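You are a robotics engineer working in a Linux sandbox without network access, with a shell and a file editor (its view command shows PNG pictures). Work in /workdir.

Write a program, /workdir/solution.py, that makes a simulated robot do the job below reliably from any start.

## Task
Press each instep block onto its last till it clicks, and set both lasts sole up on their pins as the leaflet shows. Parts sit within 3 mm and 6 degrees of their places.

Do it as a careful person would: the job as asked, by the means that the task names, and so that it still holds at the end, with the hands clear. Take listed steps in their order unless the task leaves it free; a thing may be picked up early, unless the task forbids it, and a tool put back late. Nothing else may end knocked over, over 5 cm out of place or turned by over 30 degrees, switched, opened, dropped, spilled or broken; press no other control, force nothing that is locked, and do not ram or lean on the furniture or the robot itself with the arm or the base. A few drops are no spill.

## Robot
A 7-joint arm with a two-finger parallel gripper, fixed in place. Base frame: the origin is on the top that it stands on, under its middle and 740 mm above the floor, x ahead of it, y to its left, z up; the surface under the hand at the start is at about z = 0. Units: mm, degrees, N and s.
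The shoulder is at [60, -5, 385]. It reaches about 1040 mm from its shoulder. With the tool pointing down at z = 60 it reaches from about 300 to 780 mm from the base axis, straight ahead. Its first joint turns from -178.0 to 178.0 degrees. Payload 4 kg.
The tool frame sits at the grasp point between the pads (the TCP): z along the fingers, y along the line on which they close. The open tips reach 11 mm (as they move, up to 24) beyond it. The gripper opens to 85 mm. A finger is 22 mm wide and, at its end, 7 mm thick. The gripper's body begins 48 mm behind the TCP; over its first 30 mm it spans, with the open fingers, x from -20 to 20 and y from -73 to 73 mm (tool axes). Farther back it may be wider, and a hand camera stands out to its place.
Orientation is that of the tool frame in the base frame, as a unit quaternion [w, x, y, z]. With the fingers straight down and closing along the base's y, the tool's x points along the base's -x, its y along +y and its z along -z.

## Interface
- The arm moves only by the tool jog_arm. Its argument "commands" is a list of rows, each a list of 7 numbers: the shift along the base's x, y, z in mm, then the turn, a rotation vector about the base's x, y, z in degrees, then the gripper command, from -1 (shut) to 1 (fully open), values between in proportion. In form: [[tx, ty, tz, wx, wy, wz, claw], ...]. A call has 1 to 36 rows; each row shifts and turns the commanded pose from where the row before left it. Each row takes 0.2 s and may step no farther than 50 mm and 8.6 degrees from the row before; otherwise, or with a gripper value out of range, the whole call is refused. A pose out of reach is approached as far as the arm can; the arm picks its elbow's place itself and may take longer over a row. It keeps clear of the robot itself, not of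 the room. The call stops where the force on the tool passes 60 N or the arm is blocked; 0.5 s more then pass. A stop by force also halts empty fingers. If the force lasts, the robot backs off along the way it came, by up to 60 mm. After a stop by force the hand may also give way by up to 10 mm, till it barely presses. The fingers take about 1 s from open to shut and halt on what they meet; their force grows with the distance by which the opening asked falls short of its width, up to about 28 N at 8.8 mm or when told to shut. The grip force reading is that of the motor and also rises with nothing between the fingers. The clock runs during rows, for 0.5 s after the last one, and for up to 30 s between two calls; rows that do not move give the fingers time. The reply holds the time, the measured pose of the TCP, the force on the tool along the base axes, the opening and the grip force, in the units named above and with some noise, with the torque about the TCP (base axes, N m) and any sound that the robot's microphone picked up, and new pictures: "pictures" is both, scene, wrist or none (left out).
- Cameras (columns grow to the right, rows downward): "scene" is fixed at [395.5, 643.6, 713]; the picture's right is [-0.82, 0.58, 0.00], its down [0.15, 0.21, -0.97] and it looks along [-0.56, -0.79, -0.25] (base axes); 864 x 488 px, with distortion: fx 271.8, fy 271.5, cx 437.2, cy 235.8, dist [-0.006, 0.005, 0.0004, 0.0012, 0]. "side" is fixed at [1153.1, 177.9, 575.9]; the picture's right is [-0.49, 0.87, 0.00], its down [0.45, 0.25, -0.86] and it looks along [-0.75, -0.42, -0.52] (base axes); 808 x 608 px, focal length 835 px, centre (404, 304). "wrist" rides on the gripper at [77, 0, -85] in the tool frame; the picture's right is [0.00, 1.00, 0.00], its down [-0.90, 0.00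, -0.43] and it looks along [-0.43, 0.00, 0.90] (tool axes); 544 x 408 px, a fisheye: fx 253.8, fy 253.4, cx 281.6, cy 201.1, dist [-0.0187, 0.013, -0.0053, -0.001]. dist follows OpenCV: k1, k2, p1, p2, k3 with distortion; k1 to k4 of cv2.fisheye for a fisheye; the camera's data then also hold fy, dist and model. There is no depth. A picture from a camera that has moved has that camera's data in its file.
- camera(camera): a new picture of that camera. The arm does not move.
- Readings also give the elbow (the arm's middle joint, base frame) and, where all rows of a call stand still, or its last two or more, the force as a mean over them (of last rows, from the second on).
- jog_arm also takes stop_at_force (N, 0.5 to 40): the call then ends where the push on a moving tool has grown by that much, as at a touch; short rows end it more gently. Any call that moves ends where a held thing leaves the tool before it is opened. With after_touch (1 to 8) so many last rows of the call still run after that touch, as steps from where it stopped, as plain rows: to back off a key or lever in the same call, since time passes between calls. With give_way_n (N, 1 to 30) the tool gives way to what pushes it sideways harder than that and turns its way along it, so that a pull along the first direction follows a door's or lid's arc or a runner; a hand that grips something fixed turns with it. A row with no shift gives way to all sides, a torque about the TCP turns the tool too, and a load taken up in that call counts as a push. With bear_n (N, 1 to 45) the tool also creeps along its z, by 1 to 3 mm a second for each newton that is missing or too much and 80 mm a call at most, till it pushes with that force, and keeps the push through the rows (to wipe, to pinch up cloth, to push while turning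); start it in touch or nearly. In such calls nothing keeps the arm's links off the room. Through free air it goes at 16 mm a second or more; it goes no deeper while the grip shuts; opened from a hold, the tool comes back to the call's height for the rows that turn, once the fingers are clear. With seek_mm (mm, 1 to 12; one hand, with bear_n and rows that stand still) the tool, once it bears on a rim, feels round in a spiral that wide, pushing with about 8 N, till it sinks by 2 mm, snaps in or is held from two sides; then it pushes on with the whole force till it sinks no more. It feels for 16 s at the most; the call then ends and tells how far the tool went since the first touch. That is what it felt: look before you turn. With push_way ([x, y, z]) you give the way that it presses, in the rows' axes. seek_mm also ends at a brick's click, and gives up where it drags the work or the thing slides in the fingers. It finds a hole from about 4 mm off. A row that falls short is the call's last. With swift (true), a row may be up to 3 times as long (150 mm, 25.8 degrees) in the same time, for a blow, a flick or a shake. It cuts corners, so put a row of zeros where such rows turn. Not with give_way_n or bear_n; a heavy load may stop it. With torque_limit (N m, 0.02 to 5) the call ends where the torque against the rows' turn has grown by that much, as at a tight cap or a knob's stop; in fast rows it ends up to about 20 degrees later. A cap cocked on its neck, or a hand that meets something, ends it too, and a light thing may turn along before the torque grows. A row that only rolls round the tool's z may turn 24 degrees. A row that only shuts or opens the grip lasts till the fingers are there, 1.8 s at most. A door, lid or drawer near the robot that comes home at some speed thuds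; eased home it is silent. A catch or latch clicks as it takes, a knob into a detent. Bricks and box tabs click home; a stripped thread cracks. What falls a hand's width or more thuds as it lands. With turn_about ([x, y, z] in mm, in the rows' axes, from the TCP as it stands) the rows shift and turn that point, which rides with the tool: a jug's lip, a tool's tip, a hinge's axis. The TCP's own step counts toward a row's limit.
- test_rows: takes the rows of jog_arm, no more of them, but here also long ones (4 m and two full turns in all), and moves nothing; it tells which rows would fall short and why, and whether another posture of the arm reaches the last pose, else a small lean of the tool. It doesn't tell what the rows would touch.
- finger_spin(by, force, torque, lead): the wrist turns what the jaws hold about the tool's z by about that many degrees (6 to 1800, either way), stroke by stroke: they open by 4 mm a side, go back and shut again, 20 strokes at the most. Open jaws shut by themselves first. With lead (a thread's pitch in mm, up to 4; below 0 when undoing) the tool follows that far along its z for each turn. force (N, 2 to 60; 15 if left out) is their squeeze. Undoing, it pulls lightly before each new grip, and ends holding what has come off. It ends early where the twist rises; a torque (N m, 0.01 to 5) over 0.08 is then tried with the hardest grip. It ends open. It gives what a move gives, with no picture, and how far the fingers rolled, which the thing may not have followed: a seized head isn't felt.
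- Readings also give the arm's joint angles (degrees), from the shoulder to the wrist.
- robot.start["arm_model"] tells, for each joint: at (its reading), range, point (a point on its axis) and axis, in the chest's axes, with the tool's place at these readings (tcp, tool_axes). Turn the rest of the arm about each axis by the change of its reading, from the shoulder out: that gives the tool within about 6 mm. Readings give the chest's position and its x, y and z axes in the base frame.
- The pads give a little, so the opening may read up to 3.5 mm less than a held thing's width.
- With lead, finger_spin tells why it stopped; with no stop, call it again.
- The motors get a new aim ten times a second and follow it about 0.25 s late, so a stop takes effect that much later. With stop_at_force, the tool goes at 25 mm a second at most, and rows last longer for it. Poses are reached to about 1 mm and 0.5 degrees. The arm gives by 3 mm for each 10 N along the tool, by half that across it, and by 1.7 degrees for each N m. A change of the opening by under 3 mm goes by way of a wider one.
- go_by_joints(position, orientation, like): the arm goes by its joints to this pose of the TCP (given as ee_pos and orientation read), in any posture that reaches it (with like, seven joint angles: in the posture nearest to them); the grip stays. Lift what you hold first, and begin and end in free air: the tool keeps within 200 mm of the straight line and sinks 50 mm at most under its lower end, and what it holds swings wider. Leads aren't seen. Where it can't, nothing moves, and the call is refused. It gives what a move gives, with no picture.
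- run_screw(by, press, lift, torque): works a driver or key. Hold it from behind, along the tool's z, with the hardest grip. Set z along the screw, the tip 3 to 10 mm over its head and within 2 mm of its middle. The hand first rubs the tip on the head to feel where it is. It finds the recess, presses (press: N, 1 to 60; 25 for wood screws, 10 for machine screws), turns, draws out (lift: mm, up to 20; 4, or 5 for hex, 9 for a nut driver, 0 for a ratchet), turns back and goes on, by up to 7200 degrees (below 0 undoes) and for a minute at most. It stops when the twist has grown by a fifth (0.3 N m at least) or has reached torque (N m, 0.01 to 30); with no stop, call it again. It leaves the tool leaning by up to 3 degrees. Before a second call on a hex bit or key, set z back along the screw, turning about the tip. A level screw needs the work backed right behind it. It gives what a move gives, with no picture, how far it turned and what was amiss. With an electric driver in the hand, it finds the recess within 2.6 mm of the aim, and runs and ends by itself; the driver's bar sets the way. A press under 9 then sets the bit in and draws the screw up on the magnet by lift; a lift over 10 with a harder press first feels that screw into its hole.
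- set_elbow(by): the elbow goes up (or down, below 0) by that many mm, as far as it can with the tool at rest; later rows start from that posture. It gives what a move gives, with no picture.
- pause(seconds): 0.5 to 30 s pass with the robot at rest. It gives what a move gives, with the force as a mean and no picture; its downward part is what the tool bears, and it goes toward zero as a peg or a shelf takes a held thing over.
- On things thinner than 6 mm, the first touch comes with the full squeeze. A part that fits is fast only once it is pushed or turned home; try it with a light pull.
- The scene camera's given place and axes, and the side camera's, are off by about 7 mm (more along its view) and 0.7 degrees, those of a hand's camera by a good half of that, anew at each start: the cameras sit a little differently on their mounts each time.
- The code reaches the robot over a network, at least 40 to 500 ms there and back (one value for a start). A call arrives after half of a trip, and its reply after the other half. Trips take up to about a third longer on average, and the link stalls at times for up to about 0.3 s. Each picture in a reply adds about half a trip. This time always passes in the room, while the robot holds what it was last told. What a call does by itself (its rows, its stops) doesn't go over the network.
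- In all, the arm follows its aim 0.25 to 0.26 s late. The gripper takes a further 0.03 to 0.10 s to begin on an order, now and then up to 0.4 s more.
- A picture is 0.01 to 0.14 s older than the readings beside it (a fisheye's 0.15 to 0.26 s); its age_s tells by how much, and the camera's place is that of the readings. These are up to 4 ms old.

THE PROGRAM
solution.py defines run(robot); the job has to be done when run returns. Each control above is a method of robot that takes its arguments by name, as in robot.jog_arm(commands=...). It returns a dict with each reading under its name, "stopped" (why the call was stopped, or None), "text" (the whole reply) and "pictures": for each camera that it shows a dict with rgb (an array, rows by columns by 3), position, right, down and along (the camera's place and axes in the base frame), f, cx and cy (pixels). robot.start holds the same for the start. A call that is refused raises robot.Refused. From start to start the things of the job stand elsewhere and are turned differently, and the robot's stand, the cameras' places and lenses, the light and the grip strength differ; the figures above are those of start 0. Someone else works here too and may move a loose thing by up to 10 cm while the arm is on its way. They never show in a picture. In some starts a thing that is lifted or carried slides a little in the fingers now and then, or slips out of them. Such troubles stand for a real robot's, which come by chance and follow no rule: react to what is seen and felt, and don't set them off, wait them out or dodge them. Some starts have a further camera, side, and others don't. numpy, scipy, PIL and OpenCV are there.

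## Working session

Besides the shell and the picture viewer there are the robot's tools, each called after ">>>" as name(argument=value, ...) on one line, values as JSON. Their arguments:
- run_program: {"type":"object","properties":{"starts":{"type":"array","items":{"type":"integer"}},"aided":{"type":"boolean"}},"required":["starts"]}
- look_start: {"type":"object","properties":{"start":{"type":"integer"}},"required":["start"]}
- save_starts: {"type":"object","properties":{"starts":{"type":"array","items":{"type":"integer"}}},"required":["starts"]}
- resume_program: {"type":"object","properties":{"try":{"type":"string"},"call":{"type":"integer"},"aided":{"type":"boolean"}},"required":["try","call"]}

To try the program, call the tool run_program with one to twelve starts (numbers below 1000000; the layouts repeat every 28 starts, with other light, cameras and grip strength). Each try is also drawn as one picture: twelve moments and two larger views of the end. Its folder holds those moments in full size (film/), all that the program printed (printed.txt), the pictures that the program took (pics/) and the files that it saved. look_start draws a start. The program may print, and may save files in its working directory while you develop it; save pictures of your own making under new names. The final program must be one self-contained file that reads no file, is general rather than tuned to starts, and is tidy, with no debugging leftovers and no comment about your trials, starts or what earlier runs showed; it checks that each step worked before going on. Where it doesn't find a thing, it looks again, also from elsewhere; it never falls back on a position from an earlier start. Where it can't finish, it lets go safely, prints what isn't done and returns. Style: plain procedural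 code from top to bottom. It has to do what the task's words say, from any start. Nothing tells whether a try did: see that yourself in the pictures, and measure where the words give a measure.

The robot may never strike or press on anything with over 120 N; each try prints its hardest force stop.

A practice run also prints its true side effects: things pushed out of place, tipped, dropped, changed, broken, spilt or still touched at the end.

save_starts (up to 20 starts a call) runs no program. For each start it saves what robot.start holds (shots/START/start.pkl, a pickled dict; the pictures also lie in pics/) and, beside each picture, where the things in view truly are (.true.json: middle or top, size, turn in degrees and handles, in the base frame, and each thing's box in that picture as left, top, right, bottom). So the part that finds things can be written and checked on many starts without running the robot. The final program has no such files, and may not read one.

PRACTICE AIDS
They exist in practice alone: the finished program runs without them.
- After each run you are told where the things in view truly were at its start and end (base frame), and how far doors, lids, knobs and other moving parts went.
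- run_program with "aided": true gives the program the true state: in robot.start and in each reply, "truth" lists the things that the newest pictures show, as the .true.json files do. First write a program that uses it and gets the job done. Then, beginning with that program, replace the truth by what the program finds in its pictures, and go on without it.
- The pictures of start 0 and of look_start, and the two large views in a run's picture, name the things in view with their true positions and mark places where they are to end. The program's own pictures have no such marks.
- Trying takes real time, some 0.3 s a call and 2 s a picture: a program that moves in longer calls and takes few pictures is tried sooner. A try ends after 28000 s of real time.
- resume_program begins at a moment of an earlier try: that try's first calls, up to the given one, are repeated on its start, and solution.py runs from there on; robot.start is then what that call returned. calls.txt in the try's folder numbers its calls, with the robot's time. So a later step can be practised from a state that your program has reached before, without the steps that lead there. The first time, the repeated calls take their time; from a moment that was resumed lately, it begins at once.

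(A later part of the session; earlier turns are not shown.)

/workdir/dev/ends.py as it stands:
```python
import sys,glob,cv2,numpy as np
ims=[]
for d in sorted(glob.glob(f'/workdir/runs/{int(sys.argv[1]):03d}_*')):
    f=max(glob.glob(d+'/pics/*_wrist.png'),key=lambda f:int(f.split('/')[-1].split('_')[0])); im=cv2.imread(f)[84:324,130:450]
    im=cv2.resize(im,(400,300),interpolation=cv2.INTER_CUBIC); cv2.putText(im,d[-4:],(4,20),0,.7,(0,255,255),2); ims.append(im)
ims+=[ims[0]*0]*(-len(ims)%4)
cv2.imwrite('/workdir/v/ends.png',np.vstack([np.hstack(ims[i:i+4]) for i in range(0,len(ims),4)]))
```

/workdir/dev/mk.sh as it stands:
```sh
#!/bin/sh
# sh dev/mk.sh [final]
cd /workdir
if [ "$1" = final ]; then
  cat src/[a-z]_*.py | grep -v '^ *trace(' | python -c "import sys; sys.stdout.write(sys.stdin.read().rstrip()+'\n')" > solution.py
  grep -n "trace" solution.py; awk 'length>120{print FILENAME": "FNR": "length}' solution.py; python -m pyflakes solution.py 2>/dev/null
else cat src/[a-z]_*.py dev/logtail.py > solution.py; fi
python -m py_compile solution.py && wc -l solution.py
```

>>> run_program(starts=[7117,7049])

```text
start 7117: the program ran to its end; ended at 741 s after 295 calls; force stops 0; side effects: none; picture: runs/050_start7117/film.png
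truly, at the start (base frame, mm): left last middle [484.0, 244.0, 34.0], turned -65.0 degrees; right last middle [305.0, -126.0, 34.0], turned 71.0 degrees; yellow instep block middle [8.0, -236.0, 16.0], turned -63.0 degrees; blue instep block middle [542.0, 142.0, 16.0], turned 55.0 degrees; last leaflet middle [558.0, -197.0, 133.0], turned -135.0 degrees
truly, at the end (base frame, mm): left last middle [408.0, 37.0, 87.0], turned 45.0 degrees; right last middle [324.0, -48.0, 87.0], turned 44.0 degrees; yellow instep block middle [412.0, 32.0, 68.0], turned 45.0 degrees; blue instep block middle [328.0, -51.0, 68.0], turned 44.0 degrees
join: the hand was stopped: stopped in row 6: the force on the tool changed by as much as was asked; the commanded pose now lies on the row's line, as far along as the tool got
join: the yellow block slipped out of the fingers
mount: the hand was stopped: stopped in row 5: the force on the tool changed by as much as was asked; the commanded pose now lies on the row's line, as far along as the tool got
mount: the right last slipped out of the fingers
calls 295 pics 42 cpu 31 sim 740.5

start 7049: the program ran to its end; ended at 1370 s after 547 calls; force stops 0; side effects: none; picture: runs/050_start7049/film.png
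truly, at the start (base frame, mm): left last middle [701.0, 279.0, 34.0], turned 29.0 degrees; right last middle [324.0, 18.0, 34.0], turned -89.0 degrees; yellow instep block middle [638.0, 66.0, 16.0], turned -79.0 degrees; blue instep block middle [758.0, 454.0, 16.0], turned -96.0 degrees
truly, at the end (base frame, mm): left last middle [621.0, 179.0, 87.0], turned 45.0 degrees; right last middle [536.0, 94.0, 87.0], turned 45.0 degrees; yellow instep block middle [624.0, 174.0, 68.0], turned 45.0 degrees; blue instep block middle [541.0, 91.0, 68.0], turned 45.0 degrees; last leaflet middle [754.0, -63.0, 133.0], turned -134.0 degrees
join: the blue block slipped out of the fingers
mount: the blue block popped off its last
let_go: the right last slipped out of the fingers
join: the blue block slipped out of the fingers
mount: the right last slid in the fingers
mount: the right last slipped out of the fingers
mount: the right last slipped out of the fingers
mount: the right last slipped out of the fingers
mount: the right last slipped out of the fingers
mount: the right last slipped out of the fingers
calls 547 pics 90 cpu 57 sim 1369.9
```

```bash
cd /workdir; grep -n -B8 -A16 "hand was stopped" runs/050_start7117/trace.txt | cut -c1-170
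```

```text
12-   34 track right last 0.95 [ 304. -125.   35.] 
13-   38 gap 58.6
14-   39 level 19 89.59
15-   41 grip right last 0.67 [ 210. -431.   70.]  [-0.43 -1.38  0.21 -0.16 -0.11 -0.79] 1 True
16-   46 -- jog_arm stopped in row 3: the force on the tool changed by as much as was asked; the commanded pose now lies on the row's line, as far along as the tool got [
17-   46 touch 7.19
18-   54 track blue block 0.96 [542. 142.  16.] 
19-   56 -- jog_arm stopped in row 6: the force on the tool changed by as much as was asked; the commanded pose now lies on the row's line, as far along as the tool got [
20:join: the hand was stopped: stopped in row 6: the force on the tool changed by as much as was asked; the commanded pose now lies on the row's line, as far along as the
21-   56 STEP let_go
22-   58 STEP find_strays yellow
23-   63 cand left last 0.93 [484. 245.  35.] 
24-   63 seen left last 300.01 [484. 245.  35.] 
25-   63 block yellow 0 3748 0.0 0.96
26-   63 STEP find_strays blue
27-   70 cand blue block 0.59 [856.  72.  14.] 
28-   70 cand blue block 1.00 [495. 125.  16.] 
29-   70 seen blue block 322.58 [495. 125.  16.] 
30-   70 STEP join yellow
31-   77 track yellow block 1.00 [   8. -235.   16.] 
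32-   83 gap 48.4
33-   84 level 10 58.7
34-   85 -- jog_arm stopped in row 10: the held thing left the tool; the commanded pose is now the measured one [] 0.0
35-join: the yellow block slipped out of the fingers
36-   85 STEP let_go
--
60-  140 block blue 1 3142 0.97 0.01
61-  140 STEP mount yellow
62-  147 track left last 0.86 [485. 245.  35.] 
63-  147 block yellow 1 5065 0.99 0.0
64-  153 gap 57.4
65-  154 level 30 109.7
66-  156 grip left last 0.63 [449. 248. 130.]  [-0.97  1.23 -1.06  0.25  1.16 -0.08] 7 True
67-  157 -- jog_arm stopped in row 5: the force on the tool changed by as much as was asked; the commanded pose now lies on the row's line, as far along as the tool got [
68:mount: the hand was stopped: stopped in row 5: the force on the tool changed by as much as was asked; the commanded pose now lies on the row's line, as far along as th
69-  157 STEP let_go
70-  158 grip left last 0.69 [453. 245.  92.]  [10.03 -0.04  6.32  0.21 -0.46  0.93] 1 True
71-  158 level 18 113.88
72-  160 grip left last 0.63 [450. 249.  70.]  [-0.41 -0.27 -0.24 -0.24  0.43  0.03] 7 True
73-  163 -- jog_arm stopped in row 6: the force on the tool changed by as much as was asked; the commanded pose now lies on the row's line, as far along as the tool got [
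74-  163 touch 0.99
75-  167 STEP find_strays yellow
76-  167 STEP find_strays blue
77-  167 STEP mount blue
78-  173 track right last 0.90 [ 210. -430.   35.] 
79-  173 block blue 1 5044 0.97 0.0
80-  178 gap 57.4
81-  179 level 23 109.7
82-  180 -- jog_arm stopped in row 22: the held thing left the tool; the commanded pose is now the measured one [] 0.0
83-mount: the right last slipped out of the fingers
84-  180 STEP let_go
```

```bash
cd /workdir; sh dev/mk.sh final; rm -rf dev/src_051; cp -r src dev/src_051; cp solution.py dev/solution_051.py; grep -n "open(\|pickle\|truth\|import" solution.py; grep -n "#" solution.py | grep -v -- "-----" | cut -c1-175
```

```text
1854 solution.py
5:from contextlib import suppress
6:from itertools import combinations, product, takewhile
7:from types import SimpleNamespace
9:import cv2
10:import numpy as np
11:from scipy.spatial.transform import Rotation
95:APART, JOINED, MOUNTED, PRESSED, DONE = range(5)    # how far a last and its block have come
97:# Hue, its half range, least and most saturation, least brightness.
103:# The left last, x to its toe and z up from its sole. Rows: x, bottom, top, middle y, half width, flat top's share.
111:# Cross-section: share of the height, share of the width there, and what the flat top adds to it.
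116:SEAT = 36.8                     # height of the block's seat
117:HOLE = -56.1, -0.55, 68.7       # mouth of the left last's hole
118:# Directions, in a part's own axes, that can point down while it rests; upright comes first.
121:# Directions that may point down as a part is let go, so that it settles upright or at least nearer to it.
124:# Where a part can be held, the better place first; the fingers close along y.
127:LAST_PINCHES = [(-75, 0, 32), (-47, 0, 32), (54, 0, 16), (74, 0, 14)]       # good only for dragging it
129:# The stand has x the way the toes are to point and y towards its left pin.
130:PLATE = 12.0                    # the height of its plate
131:PIN = 5.0, 60.0                 # the left pin
132:COLLAR, COLLAR_TOP, PIN_TOP = 12.0, 55.5, 82.0      # the radius and height of a pin's collar, and its own height
133:SAG = 4                         # the play of the pin lets the toe of a last hang down
234:# Leeway of a fit: shifts along and turns about x, y and z.
245:    masks["blue"] |= masks["slate"] & (saturation * value > 58)     # blue that glare has made pale
355:    ends &= bright[:, 12:] > np.maximum(0.3 * bright[:, :-12], 25)     # not a finger or a printed letter
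514:cell = SimpleNamespace()        # what is known of the robot and the bench; filled in by set_up
516:DOWN = turn(Y, 180)             # the tool pointing straight down
517:CAMERA = shift(76.9, 0, -84.6) @ turn(Y, -25.4)     # in the tool's frame, z along its view
519:MESH, SPAN = 5, 1150            # cell size and half width of the maps of the bench
522:CLEARANCE = 30                  # kept under the hand and its load on the way
524:DETOUR = 500                    # the strain charged for carrying a part by the joints, not by a level way
541:# The robot's own plate, column and camera mast.
544:# Kept free of the arm and of the hand, so that neither goes round the mast or behind the robot.
771:    tilt_first = abs((start @ inverse(grip))[Z, X]) > 0.7      # the part is on end
788:        if way[:, Z, 3].max() > 600:        # it leads through something too tall to pass over
1181:        if pose[Z, Z] < 0.5:        # a loose block would have fallen out
1578:PATIENCE = 80       # the setbacks after which a pair is given up; a slip counts one and any other trouble five
1582:# While a last stands on its heel, the loosened fingers go this way over its toe and keep it from falling.
1813:    cell.pair = cell.pairs[0]       # the one being worked on
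1842:        if pair.stage < PRESSED:        # work on one pair may disturb the other, which is then checked again
```

>>> run_program(starts=[7123,7124,7125,7127,7128,7129,7130,7131,7132,7133,7136,7138])

```text
start 7123: the program ran to its end; ended at 468 s after 180 calls; force stops 0; side effects: none; picture: runs/051_start7123/film.png
truly, at the start (base frame, mm): left last middle [307.0, 505.0, 34.0], turned -148.0 degrees; right last middle [372.0, 248.0, 34.0], turned 18.0 degrees; yellow instep block middle [386.0, -65.0, 16.0], turned -143.0 degrees; blue instep block middle [271.0, 737.0, 16.0], turned 96.0 degrees
truly, at the end (base frame, mm): left last middle [313.0, 365.0, 87.0], turned 90.0 degrees; right last middle [313.0, 247.0, 87.0], turned 91.0 degrees; yellow instep block middle [318.0, 364.0, 68.0], turned 90.0 degrees; blue instep block middle [318.0, 248.0, 68.0], turned 91.0 degrees; last leaflet middle [565.0, 376.0, 133.0], turned -95.0 degrees

start 7124: the program ran to its end; ended at 499 s after 180 calls; force stops 0; side effects: none; picture: runs/051_start7124/film.png
truly, at the start (base frame, mm): left last middle [474.0, 240.0, 34.0], turned -152.0 degrees; right last middle [191.0, -230.0, 34.0], turned -172.0 degrees; yellow instep block middle [361.0, -107.0, 16.0], turned 76.0 degrees; blue instep block middle [733.0, 214.0, 16.0], turned 21.0 degrees; last leaflet middle [575.0, -179.0, 133.0], turned -140.0 degrees
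truly, at the end (base frame, mm): left last middle [480.0, 37.0, 87.0], turned 45.0 degrees; right last middle [394.0, -48.0, 87.0], turned 45.0 degrees; yellow instep block middle [483.0, 33.0, 68.0], turned 45.0 degrees; blue instep block middle [399.0, -51.0, 68.0], turned 45.0 degrees; last leaflet middle [575.0, -179.0, 133.0], turned -140.0 degrees

start 7125: the program ran to its end; ended at 622 s after 238 calls; force stops 0; side effects: none; picture: runs/051_start7125/film.png
truly, at the start (base frame, mm): left last middle [539.0, 8.0, 34.0], turned -173.0 degrees; right last middle [375.0, -131.0, 34.0], turned 118.0 degrees; yellow instep block middle [181.0, -281.0, 16.0], turned -55.0 degrees; blue instep block middle [737.0, 343.0, 16.0], turned 143.0 degrees; last leaflet middle [664.0, -162.0, 133.0], turned -135.0 degrees
truly, at the end (base frame, mm): left last middle [514.0, 72.0, 87.0], turned 45.0 degrees; right last middle [430.0, -12.0, 87.0], turned 45.0 degrees; yellow instep block middle [517.0, 67.0, 68.0], turned 45.0 degrees; blue instep block middle [435.0, -15.0, 68.0], turned 45.0 degrees; last leaflet middle [664.0, -162.0, 133.0], turned -135.0 degrees

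start 7127: the program ran to its end; ended at 4466 s after 1628 calls; force stops 0; side effects: none; picture: runs/051_start7127/film.png
truly, at the start (base frame, mm): left last middle [329.0, 593.0, 34.0], turned 75.0 degrees; right last middle [357.0, 267.0, 34.0], turned 154.0 degrees; yellow instep block middle [387.0, 110.0, 16.0], turned -51.0 degrees; blue instep block middle [285.0, 722.0, 16.0], turned -107.0 degrees
truly, at the end (base frame, mm): left last middle [313.0, 465.0, 86.0], turned 90.0 degrees; right last middle [354.0, 458.0, 145.0], turned -129.0 degrees; yellow instep block middle [318.0, 464.0, 68.0], turned 91.0 degrees; blue instep block middle [340.0, 472.0, 146.0], turned -129.0 degrees; last leaflet middle [581.0, 421.0, 133.0], turned -89.0 degrees
join: the right last slid in the fingers
join: the yellow block slipped out of the fingers
mount: the left last slid in the fingers
let_go: the left last slipped out of the fingers
mount: the blue block popped off its last
mount: the right last slipped out of the fingers
mount: the right last slipped out of the fingers
mount: the right last slipped out of the fingers
mount: the right last slid in the fingers
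mount: the right last slipped out of the fingers
find_strays: the right last was not found
mount: the right last was not found
find_strays: the right last was not found
mount: the right last was not found
find_strays: the right last was not found
mount: the right last was not found
find_strays: the right last was not found
mount: the right last was not found
find_strays: the right last was not found
mount: the right last was not found
find_strays: the right last was not found
mount: the right last was not found
find_strays: the right last was not found
mount: the right last was not found
find_strays: the right last was not found
check: the left last is not seen on its pin
find_strays: the left last has dropped onto its pin
check: the left last sat 6 degrees askew and has been turned
Not done: the right last does not sit true on its pin.

start 7128: the program ran to its end; ended at 859 s after 338 calls; force stops 0; side effects: none; picture: runs/051_start7128/film.png
truly, at the start (base frame, mm): left last middle [633.0, 313.0, 34.0], turned 131.0 degrees; right last middle [491.0, 27.0, 34.0], turned -17.0 degrees; yellow instep block middle [196.0, -221.0, 16.0], turned 178.0 degrees; blue instep block middle [723.0, 503.0, 16.0], turned -13.0 degrees; last leaflet middle [692.0, -52.0, 133.0], turned -134.0 degrees
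truly, at the end (base frame, mm): left last middle [515.0, 143.0, 87.0], turned 45.0 degrees; right last middle [430.0, 59.0, 87.0], turned 45.0 degrees; yellow instep block middle [518.0, 138.0, 68.0], turned 46.0 degrees; blue instep block middle [435.0, 56.0, 68.0], turned 45.0 degrees; last leaflet middle [692.0, -52.0, 133.0], turned -134.0 degrees
join: the blue block slipped out of the fingers
join: the yellow block slipped out of the fingers
join: the blue block slipped out of the fingers
join: the yellow block slipped out of the fingers
join: the blue block slipped out of the fingers
join: the yellow block slipped out of the fingers
join: the blue block slipped out of the fingers
mount: the left last slid in the fingers

start 7129: the program ran to its end; ended at 739 s after 298 calls; force stops 0; side effects: none; picture: runs/051_start7129/film.png
truly, at the start (base frame, mm): left last middle [256.0, 497.0, 34.0], turned 100.0 degrees; right last middle [392.0, 149.0, 34.0], turned -164.0 degrees; yellow instep block middle [461.0, -100.0, 16.0], turned 153.0 degrees; blue instep block middle [366.0, 617.0, 16.0], turned -10.0 degrees; last leaflet middle [564.0, 398.0, 133.0], turned -90.0 degrees
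truly, at the end (base frame, mm): left last middle [313.0, 365.0, 87.0], turned 90.0 degrees; right last middle [313.0, 245.0, 87.0], turned 90.0 degrees; yellow instep block middle [318.0, 364.0, 68.0], turned 90.0 degrees; blue instep block middle [318.0, 246.0, 68.0], turned 90.0 degrees; last leaflet middle [564.0, 398.0, 133.0], turned -90.0 degrees
mount: the right last slipped out of the fingers
mount: the yellow block popped off its last
mount: the right last slipped out of the fingers

start 7130: the program ran to its end; ended at 790 s after 285 calls; force stops 0; side effects: none; picture: runs/051_start7130/film.png
truly, at the start (base frame, mm): left last middle [602.0, 193.0, 34.0], turned -84.0 degrees; right last middle [355.0, -115.0, 34.0], turned -115.0 degrees; yellow instep block middle [205.0, -216.0, 16.0], turned -54.0 degrees; blue instep block middle [664.0, 341.0, 16.0], turned 29.0 degrees; last leaflet middle [605.0, -196.0, 133.0], turned -133.0 degrees
truly, at the end (base frame, mm): left last middle [514.0, 72.0, 87.0], turned 45.0 degrees; right last middle [430.0, -12.0, 87.0], turned 45.0 degrees; yellow instep block middle [518.0, 68.0, 68.0], turned 46.0 degrees; blue instep block middle [435.0, -15.0, 68.0], turned 45.0 degrees; last leaflet middle [605.0, -196.0, 133.0], turned -133.0 degrees
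join: the blue block slipped out of the fingers
join: the left last is no longer where it was
join: the blue block slipped out of the fingers
join: the blue block slipped out of the fingers
join: the yellow block slipped out of the fingers
mount: the left last slipped out of the fingers

start 7131: the program ran to its end; ended at 608 s after 212 calls; force stops 0; side effects: none; picture: runs/051_start7131/film.png
truly, at the start (base frame, mm): left last middle [611.0, -325.0, 34.0], turned -52.0 degrees; right last middle [354.0, -329.0, 34.0], turned -126.0 degrees; yellow instep block middle [137.0, -254.0, 16.0], turned 128.0 degrees; blue instep block middle [807.0, -285.0, 16.0], turned 143.0 degrees
truly, at the end (base frame, mm): left last middle [516.0, -263.0, 87.0], turned 1.0 degrees; right last middle [395.0, -263.0, 87.0], turned 0.0 degrees; yellow instep block middle [515.0, -268.0, 68.0], turned 0.0 degrees; blue instep block middle [397.0, -268.0, 68.0], turned 0.0 degrees; last leaflet middle [455.0, -534.0, 133.0], turned 180.0 degrees
join: the fingers missed the blue block

start 7132: the program ran to its end; ended at 1579 s after 639 calls; force stops 0; side effects: none; picture: runs/051_start7132/film.png
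truly, at the start (base frame, mm): left last middle [260.0, 265.0, 34.0], turned 166.0 degrees; right last middle [639.0, 373.0, 34.0], turned -131.0 degrees; yellow instep block middle [766.0, 188.0, 16.0], turned 28.0 degrees; blue instep block middle [87.0, 274.0, 16.0], turned 132.0 degrees; last leaflet middle [495.0, 584.0, 133.0], turned 0.0 degrees
truly, at the end (base frame, mm): left last middle [435.0, 313.0, 87.0], turned -179.0 degrees; right last middle [554.0, 313.0, 87.0], turned -180.0 degrees; yellow instep block middle [436.0, 318.0, 68.0], turned -179.0 degrees; blue instep block middle [553.0, 318.0, 68.0], turned 180.0 degrees; last leaflet middle [495.0, 584.0, 133.0], turned 0.0 degrees
join: the right last is no longer where it was
join: the blue block slipped out of the fingers
mount: the yellow block popped off its last
mount: the left last slipped out of the fingers
mount: the blue block popped off its last
join: the blue block slipped out of the fingers
join: the blue block slipped out of the fingers
mount: the right last slipped out of the fingers
mount: the right last slipped out of the fingers
mount: the right last slipped out of the fingers

start 7133: the program ran to its end; ended at 434 s after 180 calls; force stops 0; side effects: none; picture: runs/051_start7133/film.png
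truly, at the start (base frame, mm): left last middle [701.0, 279.0, 34.0], turned 29.0 degrees; right last middle [324.0, 18.0, 34.0], turned -89.0 degrees; yellow instep block middle [638.0, 66.0, 16.0], turned -79.0 degrees; blue instep block middle [758.0, 454.0, 16.0], turned -96.0 degrees
truly, at the end (base frame, mm): left last middle [621.0, 179.0, 87.0], turned 45.0 degrees; right last middle [536.0, 94.0, 87.0], turned 45.0 degrees; yellow instep block middle [624.0, 174.0, 68.0], turned 45.0 degrees; blue instep block middle [541.0, 91.0, 68.0], turned 45.0 degrees; last leaflet middle [754.0, -63.0, 133.0], turned -134.0 degrees

start 7136: the program ran to its end; ended at 496 s after 180 calls; force stops 0; side effects: none; picture: runs/051_start7136/film.png
truly, at the start (base frame, mm): left last middle [595.0, 169.0, 34.0], turned 62.0 degrees; right last middle [400.0, -141.0, 34.0], turned 123.0 degrees; yellow instep block middle [157.0, -258.0, 16.0], turned -152.0 degrees; blue instep block middle [664.0, 329.0, 16.0], turned 41.0 degrees; last leaflet middle [628.0, -197.0, 133.0], turned -135.0 degrees; sealed talc tin middle [919.0, 78.0, 60.0], turned -123.0 degrees
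truly, at the end (base frame, mm): left last middle [480.0, 38.0, 87.0], turned 46.0 degrees; right last middle [395.0, -47.0, 87.0], turned 45.0 degrees; yellow instep block middle [483.0, 33.0, 68.0], turned 46.0 degrees; blue instep block middle [399.0, -51.0, 68.0], turned 44.0 degrees; last leaflet middle [628.0, -197.0, 133.0], turned -135.0 degrees

start 7138: the program ran to its end; ended at 576 s after 229 calls; force stops 0; side effects: none; picture: runs/051_start7138/film.png
truly, at the start (base frame, mm): left last middle [636.0, -243.0, 34.0], turned -51.0 degrees; right last middle [294.0, -84.0, 34.0], turned -13.0 degrees; yellow instep block middle [95.0, -255.0, 16.0], turned 48.0 degrees; blue instep block middle [813.0, -246.0, 16.0], turned 172.0 degrees; last leaflet middle [455.0, -479.0, 133.0], turned -174.0 degrees
truly, at the end (base frame, mm): left last middle [515.0, -263.0, 87.0], turned 0.0 degrees; right last middle [395.0, -263.0, 87.0], turned 0.0 degrees; yellow instep block middle [513.0, -268.0, 68.0], turned 0.0 degrees; blue instep block middle [396.0, -268.0, 68.0], turned 0.0 degrees; last leaflet middle [455.0, -479.0, 133.0], turned -174.0 degrees
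```

```bash
cd /workdir; python dev/ends.py 51; cp -r runs/051_start7127 dev/keep/; ls runs/051_start7127/pics | grep -c png; ls runs/051_start7127/pics | grep wrist.png | sed 's/_wrist.png//' | sort -n | tr '\n' ' '
```

```text
365
000 001 003 012 016 026 038 041 046 055 061 063 066 081 093 098 104 113 121 124 132 135 143 150 157 164 174 175 177 183 186 193 204 209 213 217 225 233 244 250 259 267 271 275 282 289 295 306 310 315 324 337 342 348 355 366 376 386 392 400 410 414 418 426 438 442 448 453 454 456 465 473 484 496 499 501 504 510 513 517 520 523 530 533 536 539 543 547 553 557 562 566 571 574 581 585 589 592 600 604 609 613 617 625 628 632 636 640 646 651 654 658 662 665 672 675 682 686 691 693 696 700 702 705 713 716 719 721 724 726 729 735 738 742 744 748 755 758 761 764 766 771 775 779 785 789 793 796 803 807 811 814 822 826 831 835 839 846 849 853 858 862 868 871 874 878 882 885 892 895 902 906 911 913 916 920 922 925 932 935 938 942 945 947 950 956 959 963 965 968 975 978 981 984 989 992 998 1002 1007 1011 1015 1018 1025 1029 1034 1038 1045 1049 1054 1058 1062 1069 1072 1076 1080 1084 1091 1095 1098 1102 1106 1109 1116 1119 1125 1129 1134 1137 1140 1144 1146 1149 1156 1159 1162 1164 1167 1169 1172 1178 1181 1185 1187 1190 1198 1201 1204 1207 1211 1214 1220 1224 1229 1234 1238 1241 1248 1252 1258 1261 1268 1272 1277 1281 1285 1292 1295 1299 1303 1307 1313 1317 1320 1324 1328 1331 1338 1340 1345 1349 1354 1356 1359 1363 1365 1368 1375 1378 1382 1385 1388 1390 1393 1399 1402 1406 1408 1411 1418 1421 1424 1427 1431 1434 1440 1444 1449 1454 1458 1461 1468 1472 1477 1480 1487 1491 1496 1500 1504 1511 1514 1518 1523 1527 1533 1537 1540 1544 1548 1551 1558 1561 1567 1571 1576 1578 1581 1584 1587 1591 1598 1601 1604 1617 1620 1622 1624 1627 1631 1634 1638 1642 1645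 1652 1655 1661 1665 1670 1683 1686 1705 1708 1711 
```

View /workdir/runs/051_start7127/film.png

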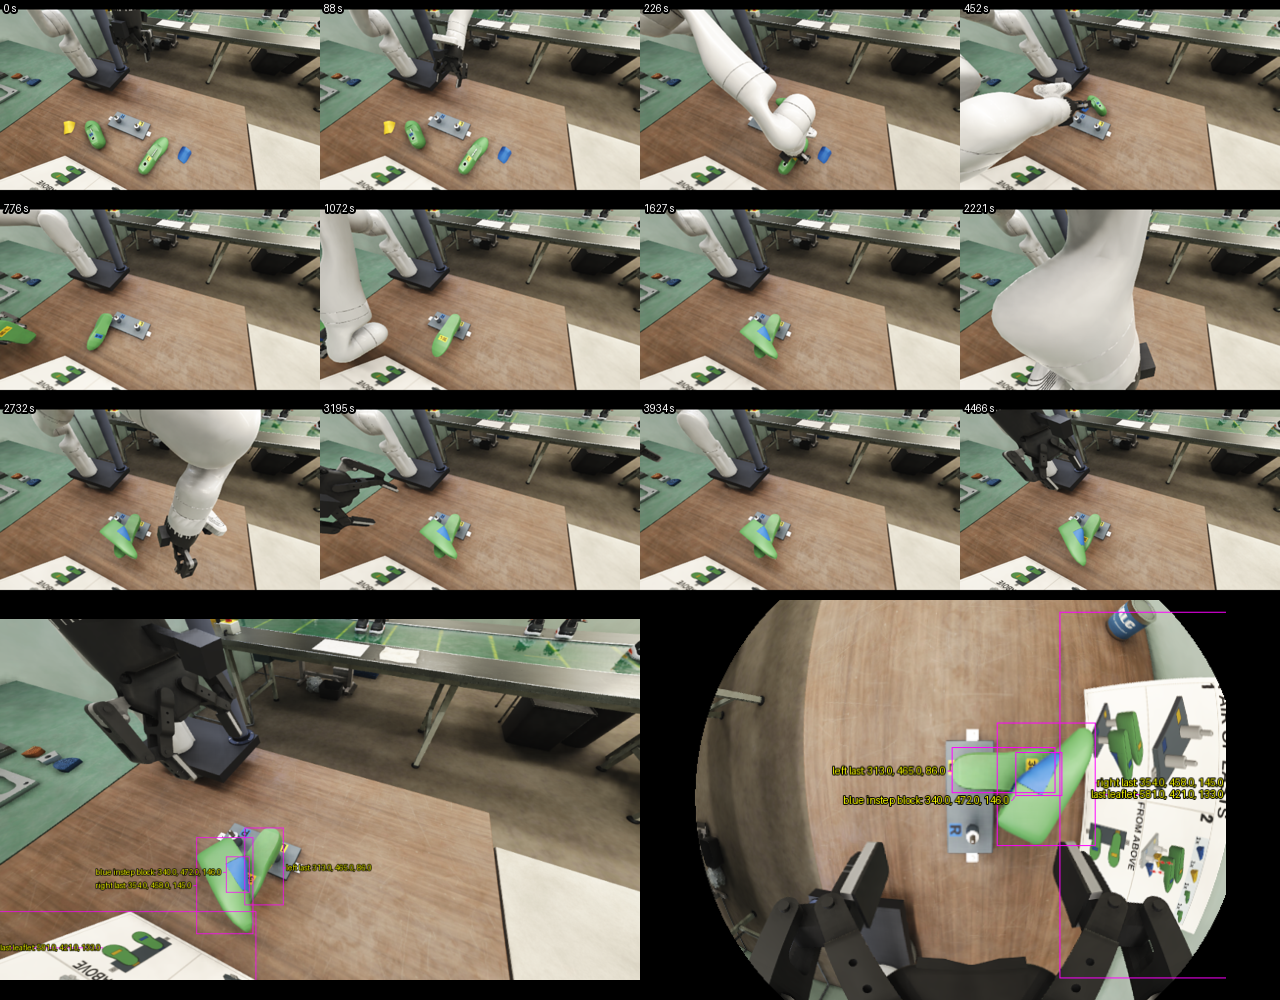

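View /workdir/v/ends.png

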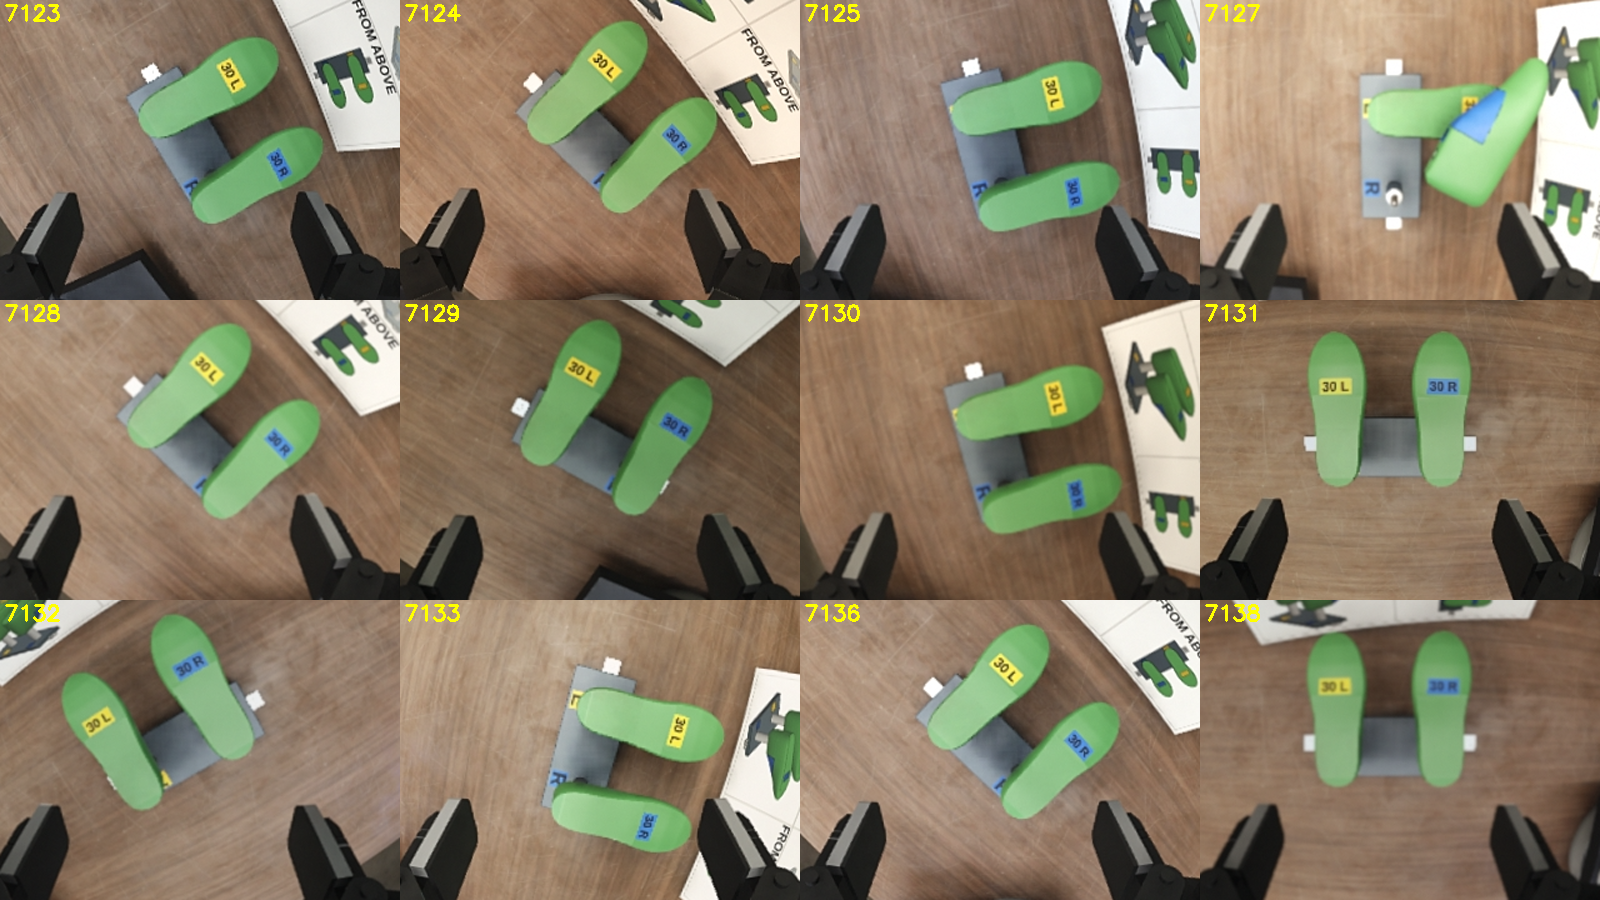

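```bash
cd /workdir; cmp solution.py runs/051_start7138/solution.py && echo "same as tried"; grep -c "trace\|truth\|pickle\|open(" solution.py; python -m py_compile solution.py && echo compiles; for d in runs/051_*; do echo "${d##*start} dropped $(cat $d/printed.txt 2>/dev/null | grep -c 'slipped out') popped $(cat $d/printed.txt 2>/dev/null | grep -c popped) missed $(cat $d/printed.txt 2>/dev/null | grep -c missed) notdone $(cat $d/printed.txt 2>/dev/null | grep -c 'Not done')"; done
```

```text
same as tried
0
compiles
7123 dropped 0 popped 0 missed 0 notdone 0
7124 dropped 0 popped 0 missed 0 notdone 0
7125 dropped 0 popped 0 missed 0 notdone 0
7127 dropped 6 popped 1 missed 0 notdone 1
7128 dropped 7 popped 0 missed 0 notdone 0
7129 dropped 2 popped 1 missed 0 notdone 0
7130 dropped 5 popped 0 missed 0 notdone 0
7131 dropped 0 popped 0 missed 1 notdone 0
7132 dropped 7 popped 2 missed 0 notdone 0
7133 dropped 0 popped 0 missed 0 notdone 0
7136 dropped 0 popped 0 missed 0 notdone 0
7138 dropped 0 popped 0 missed 0 notdone 0
```

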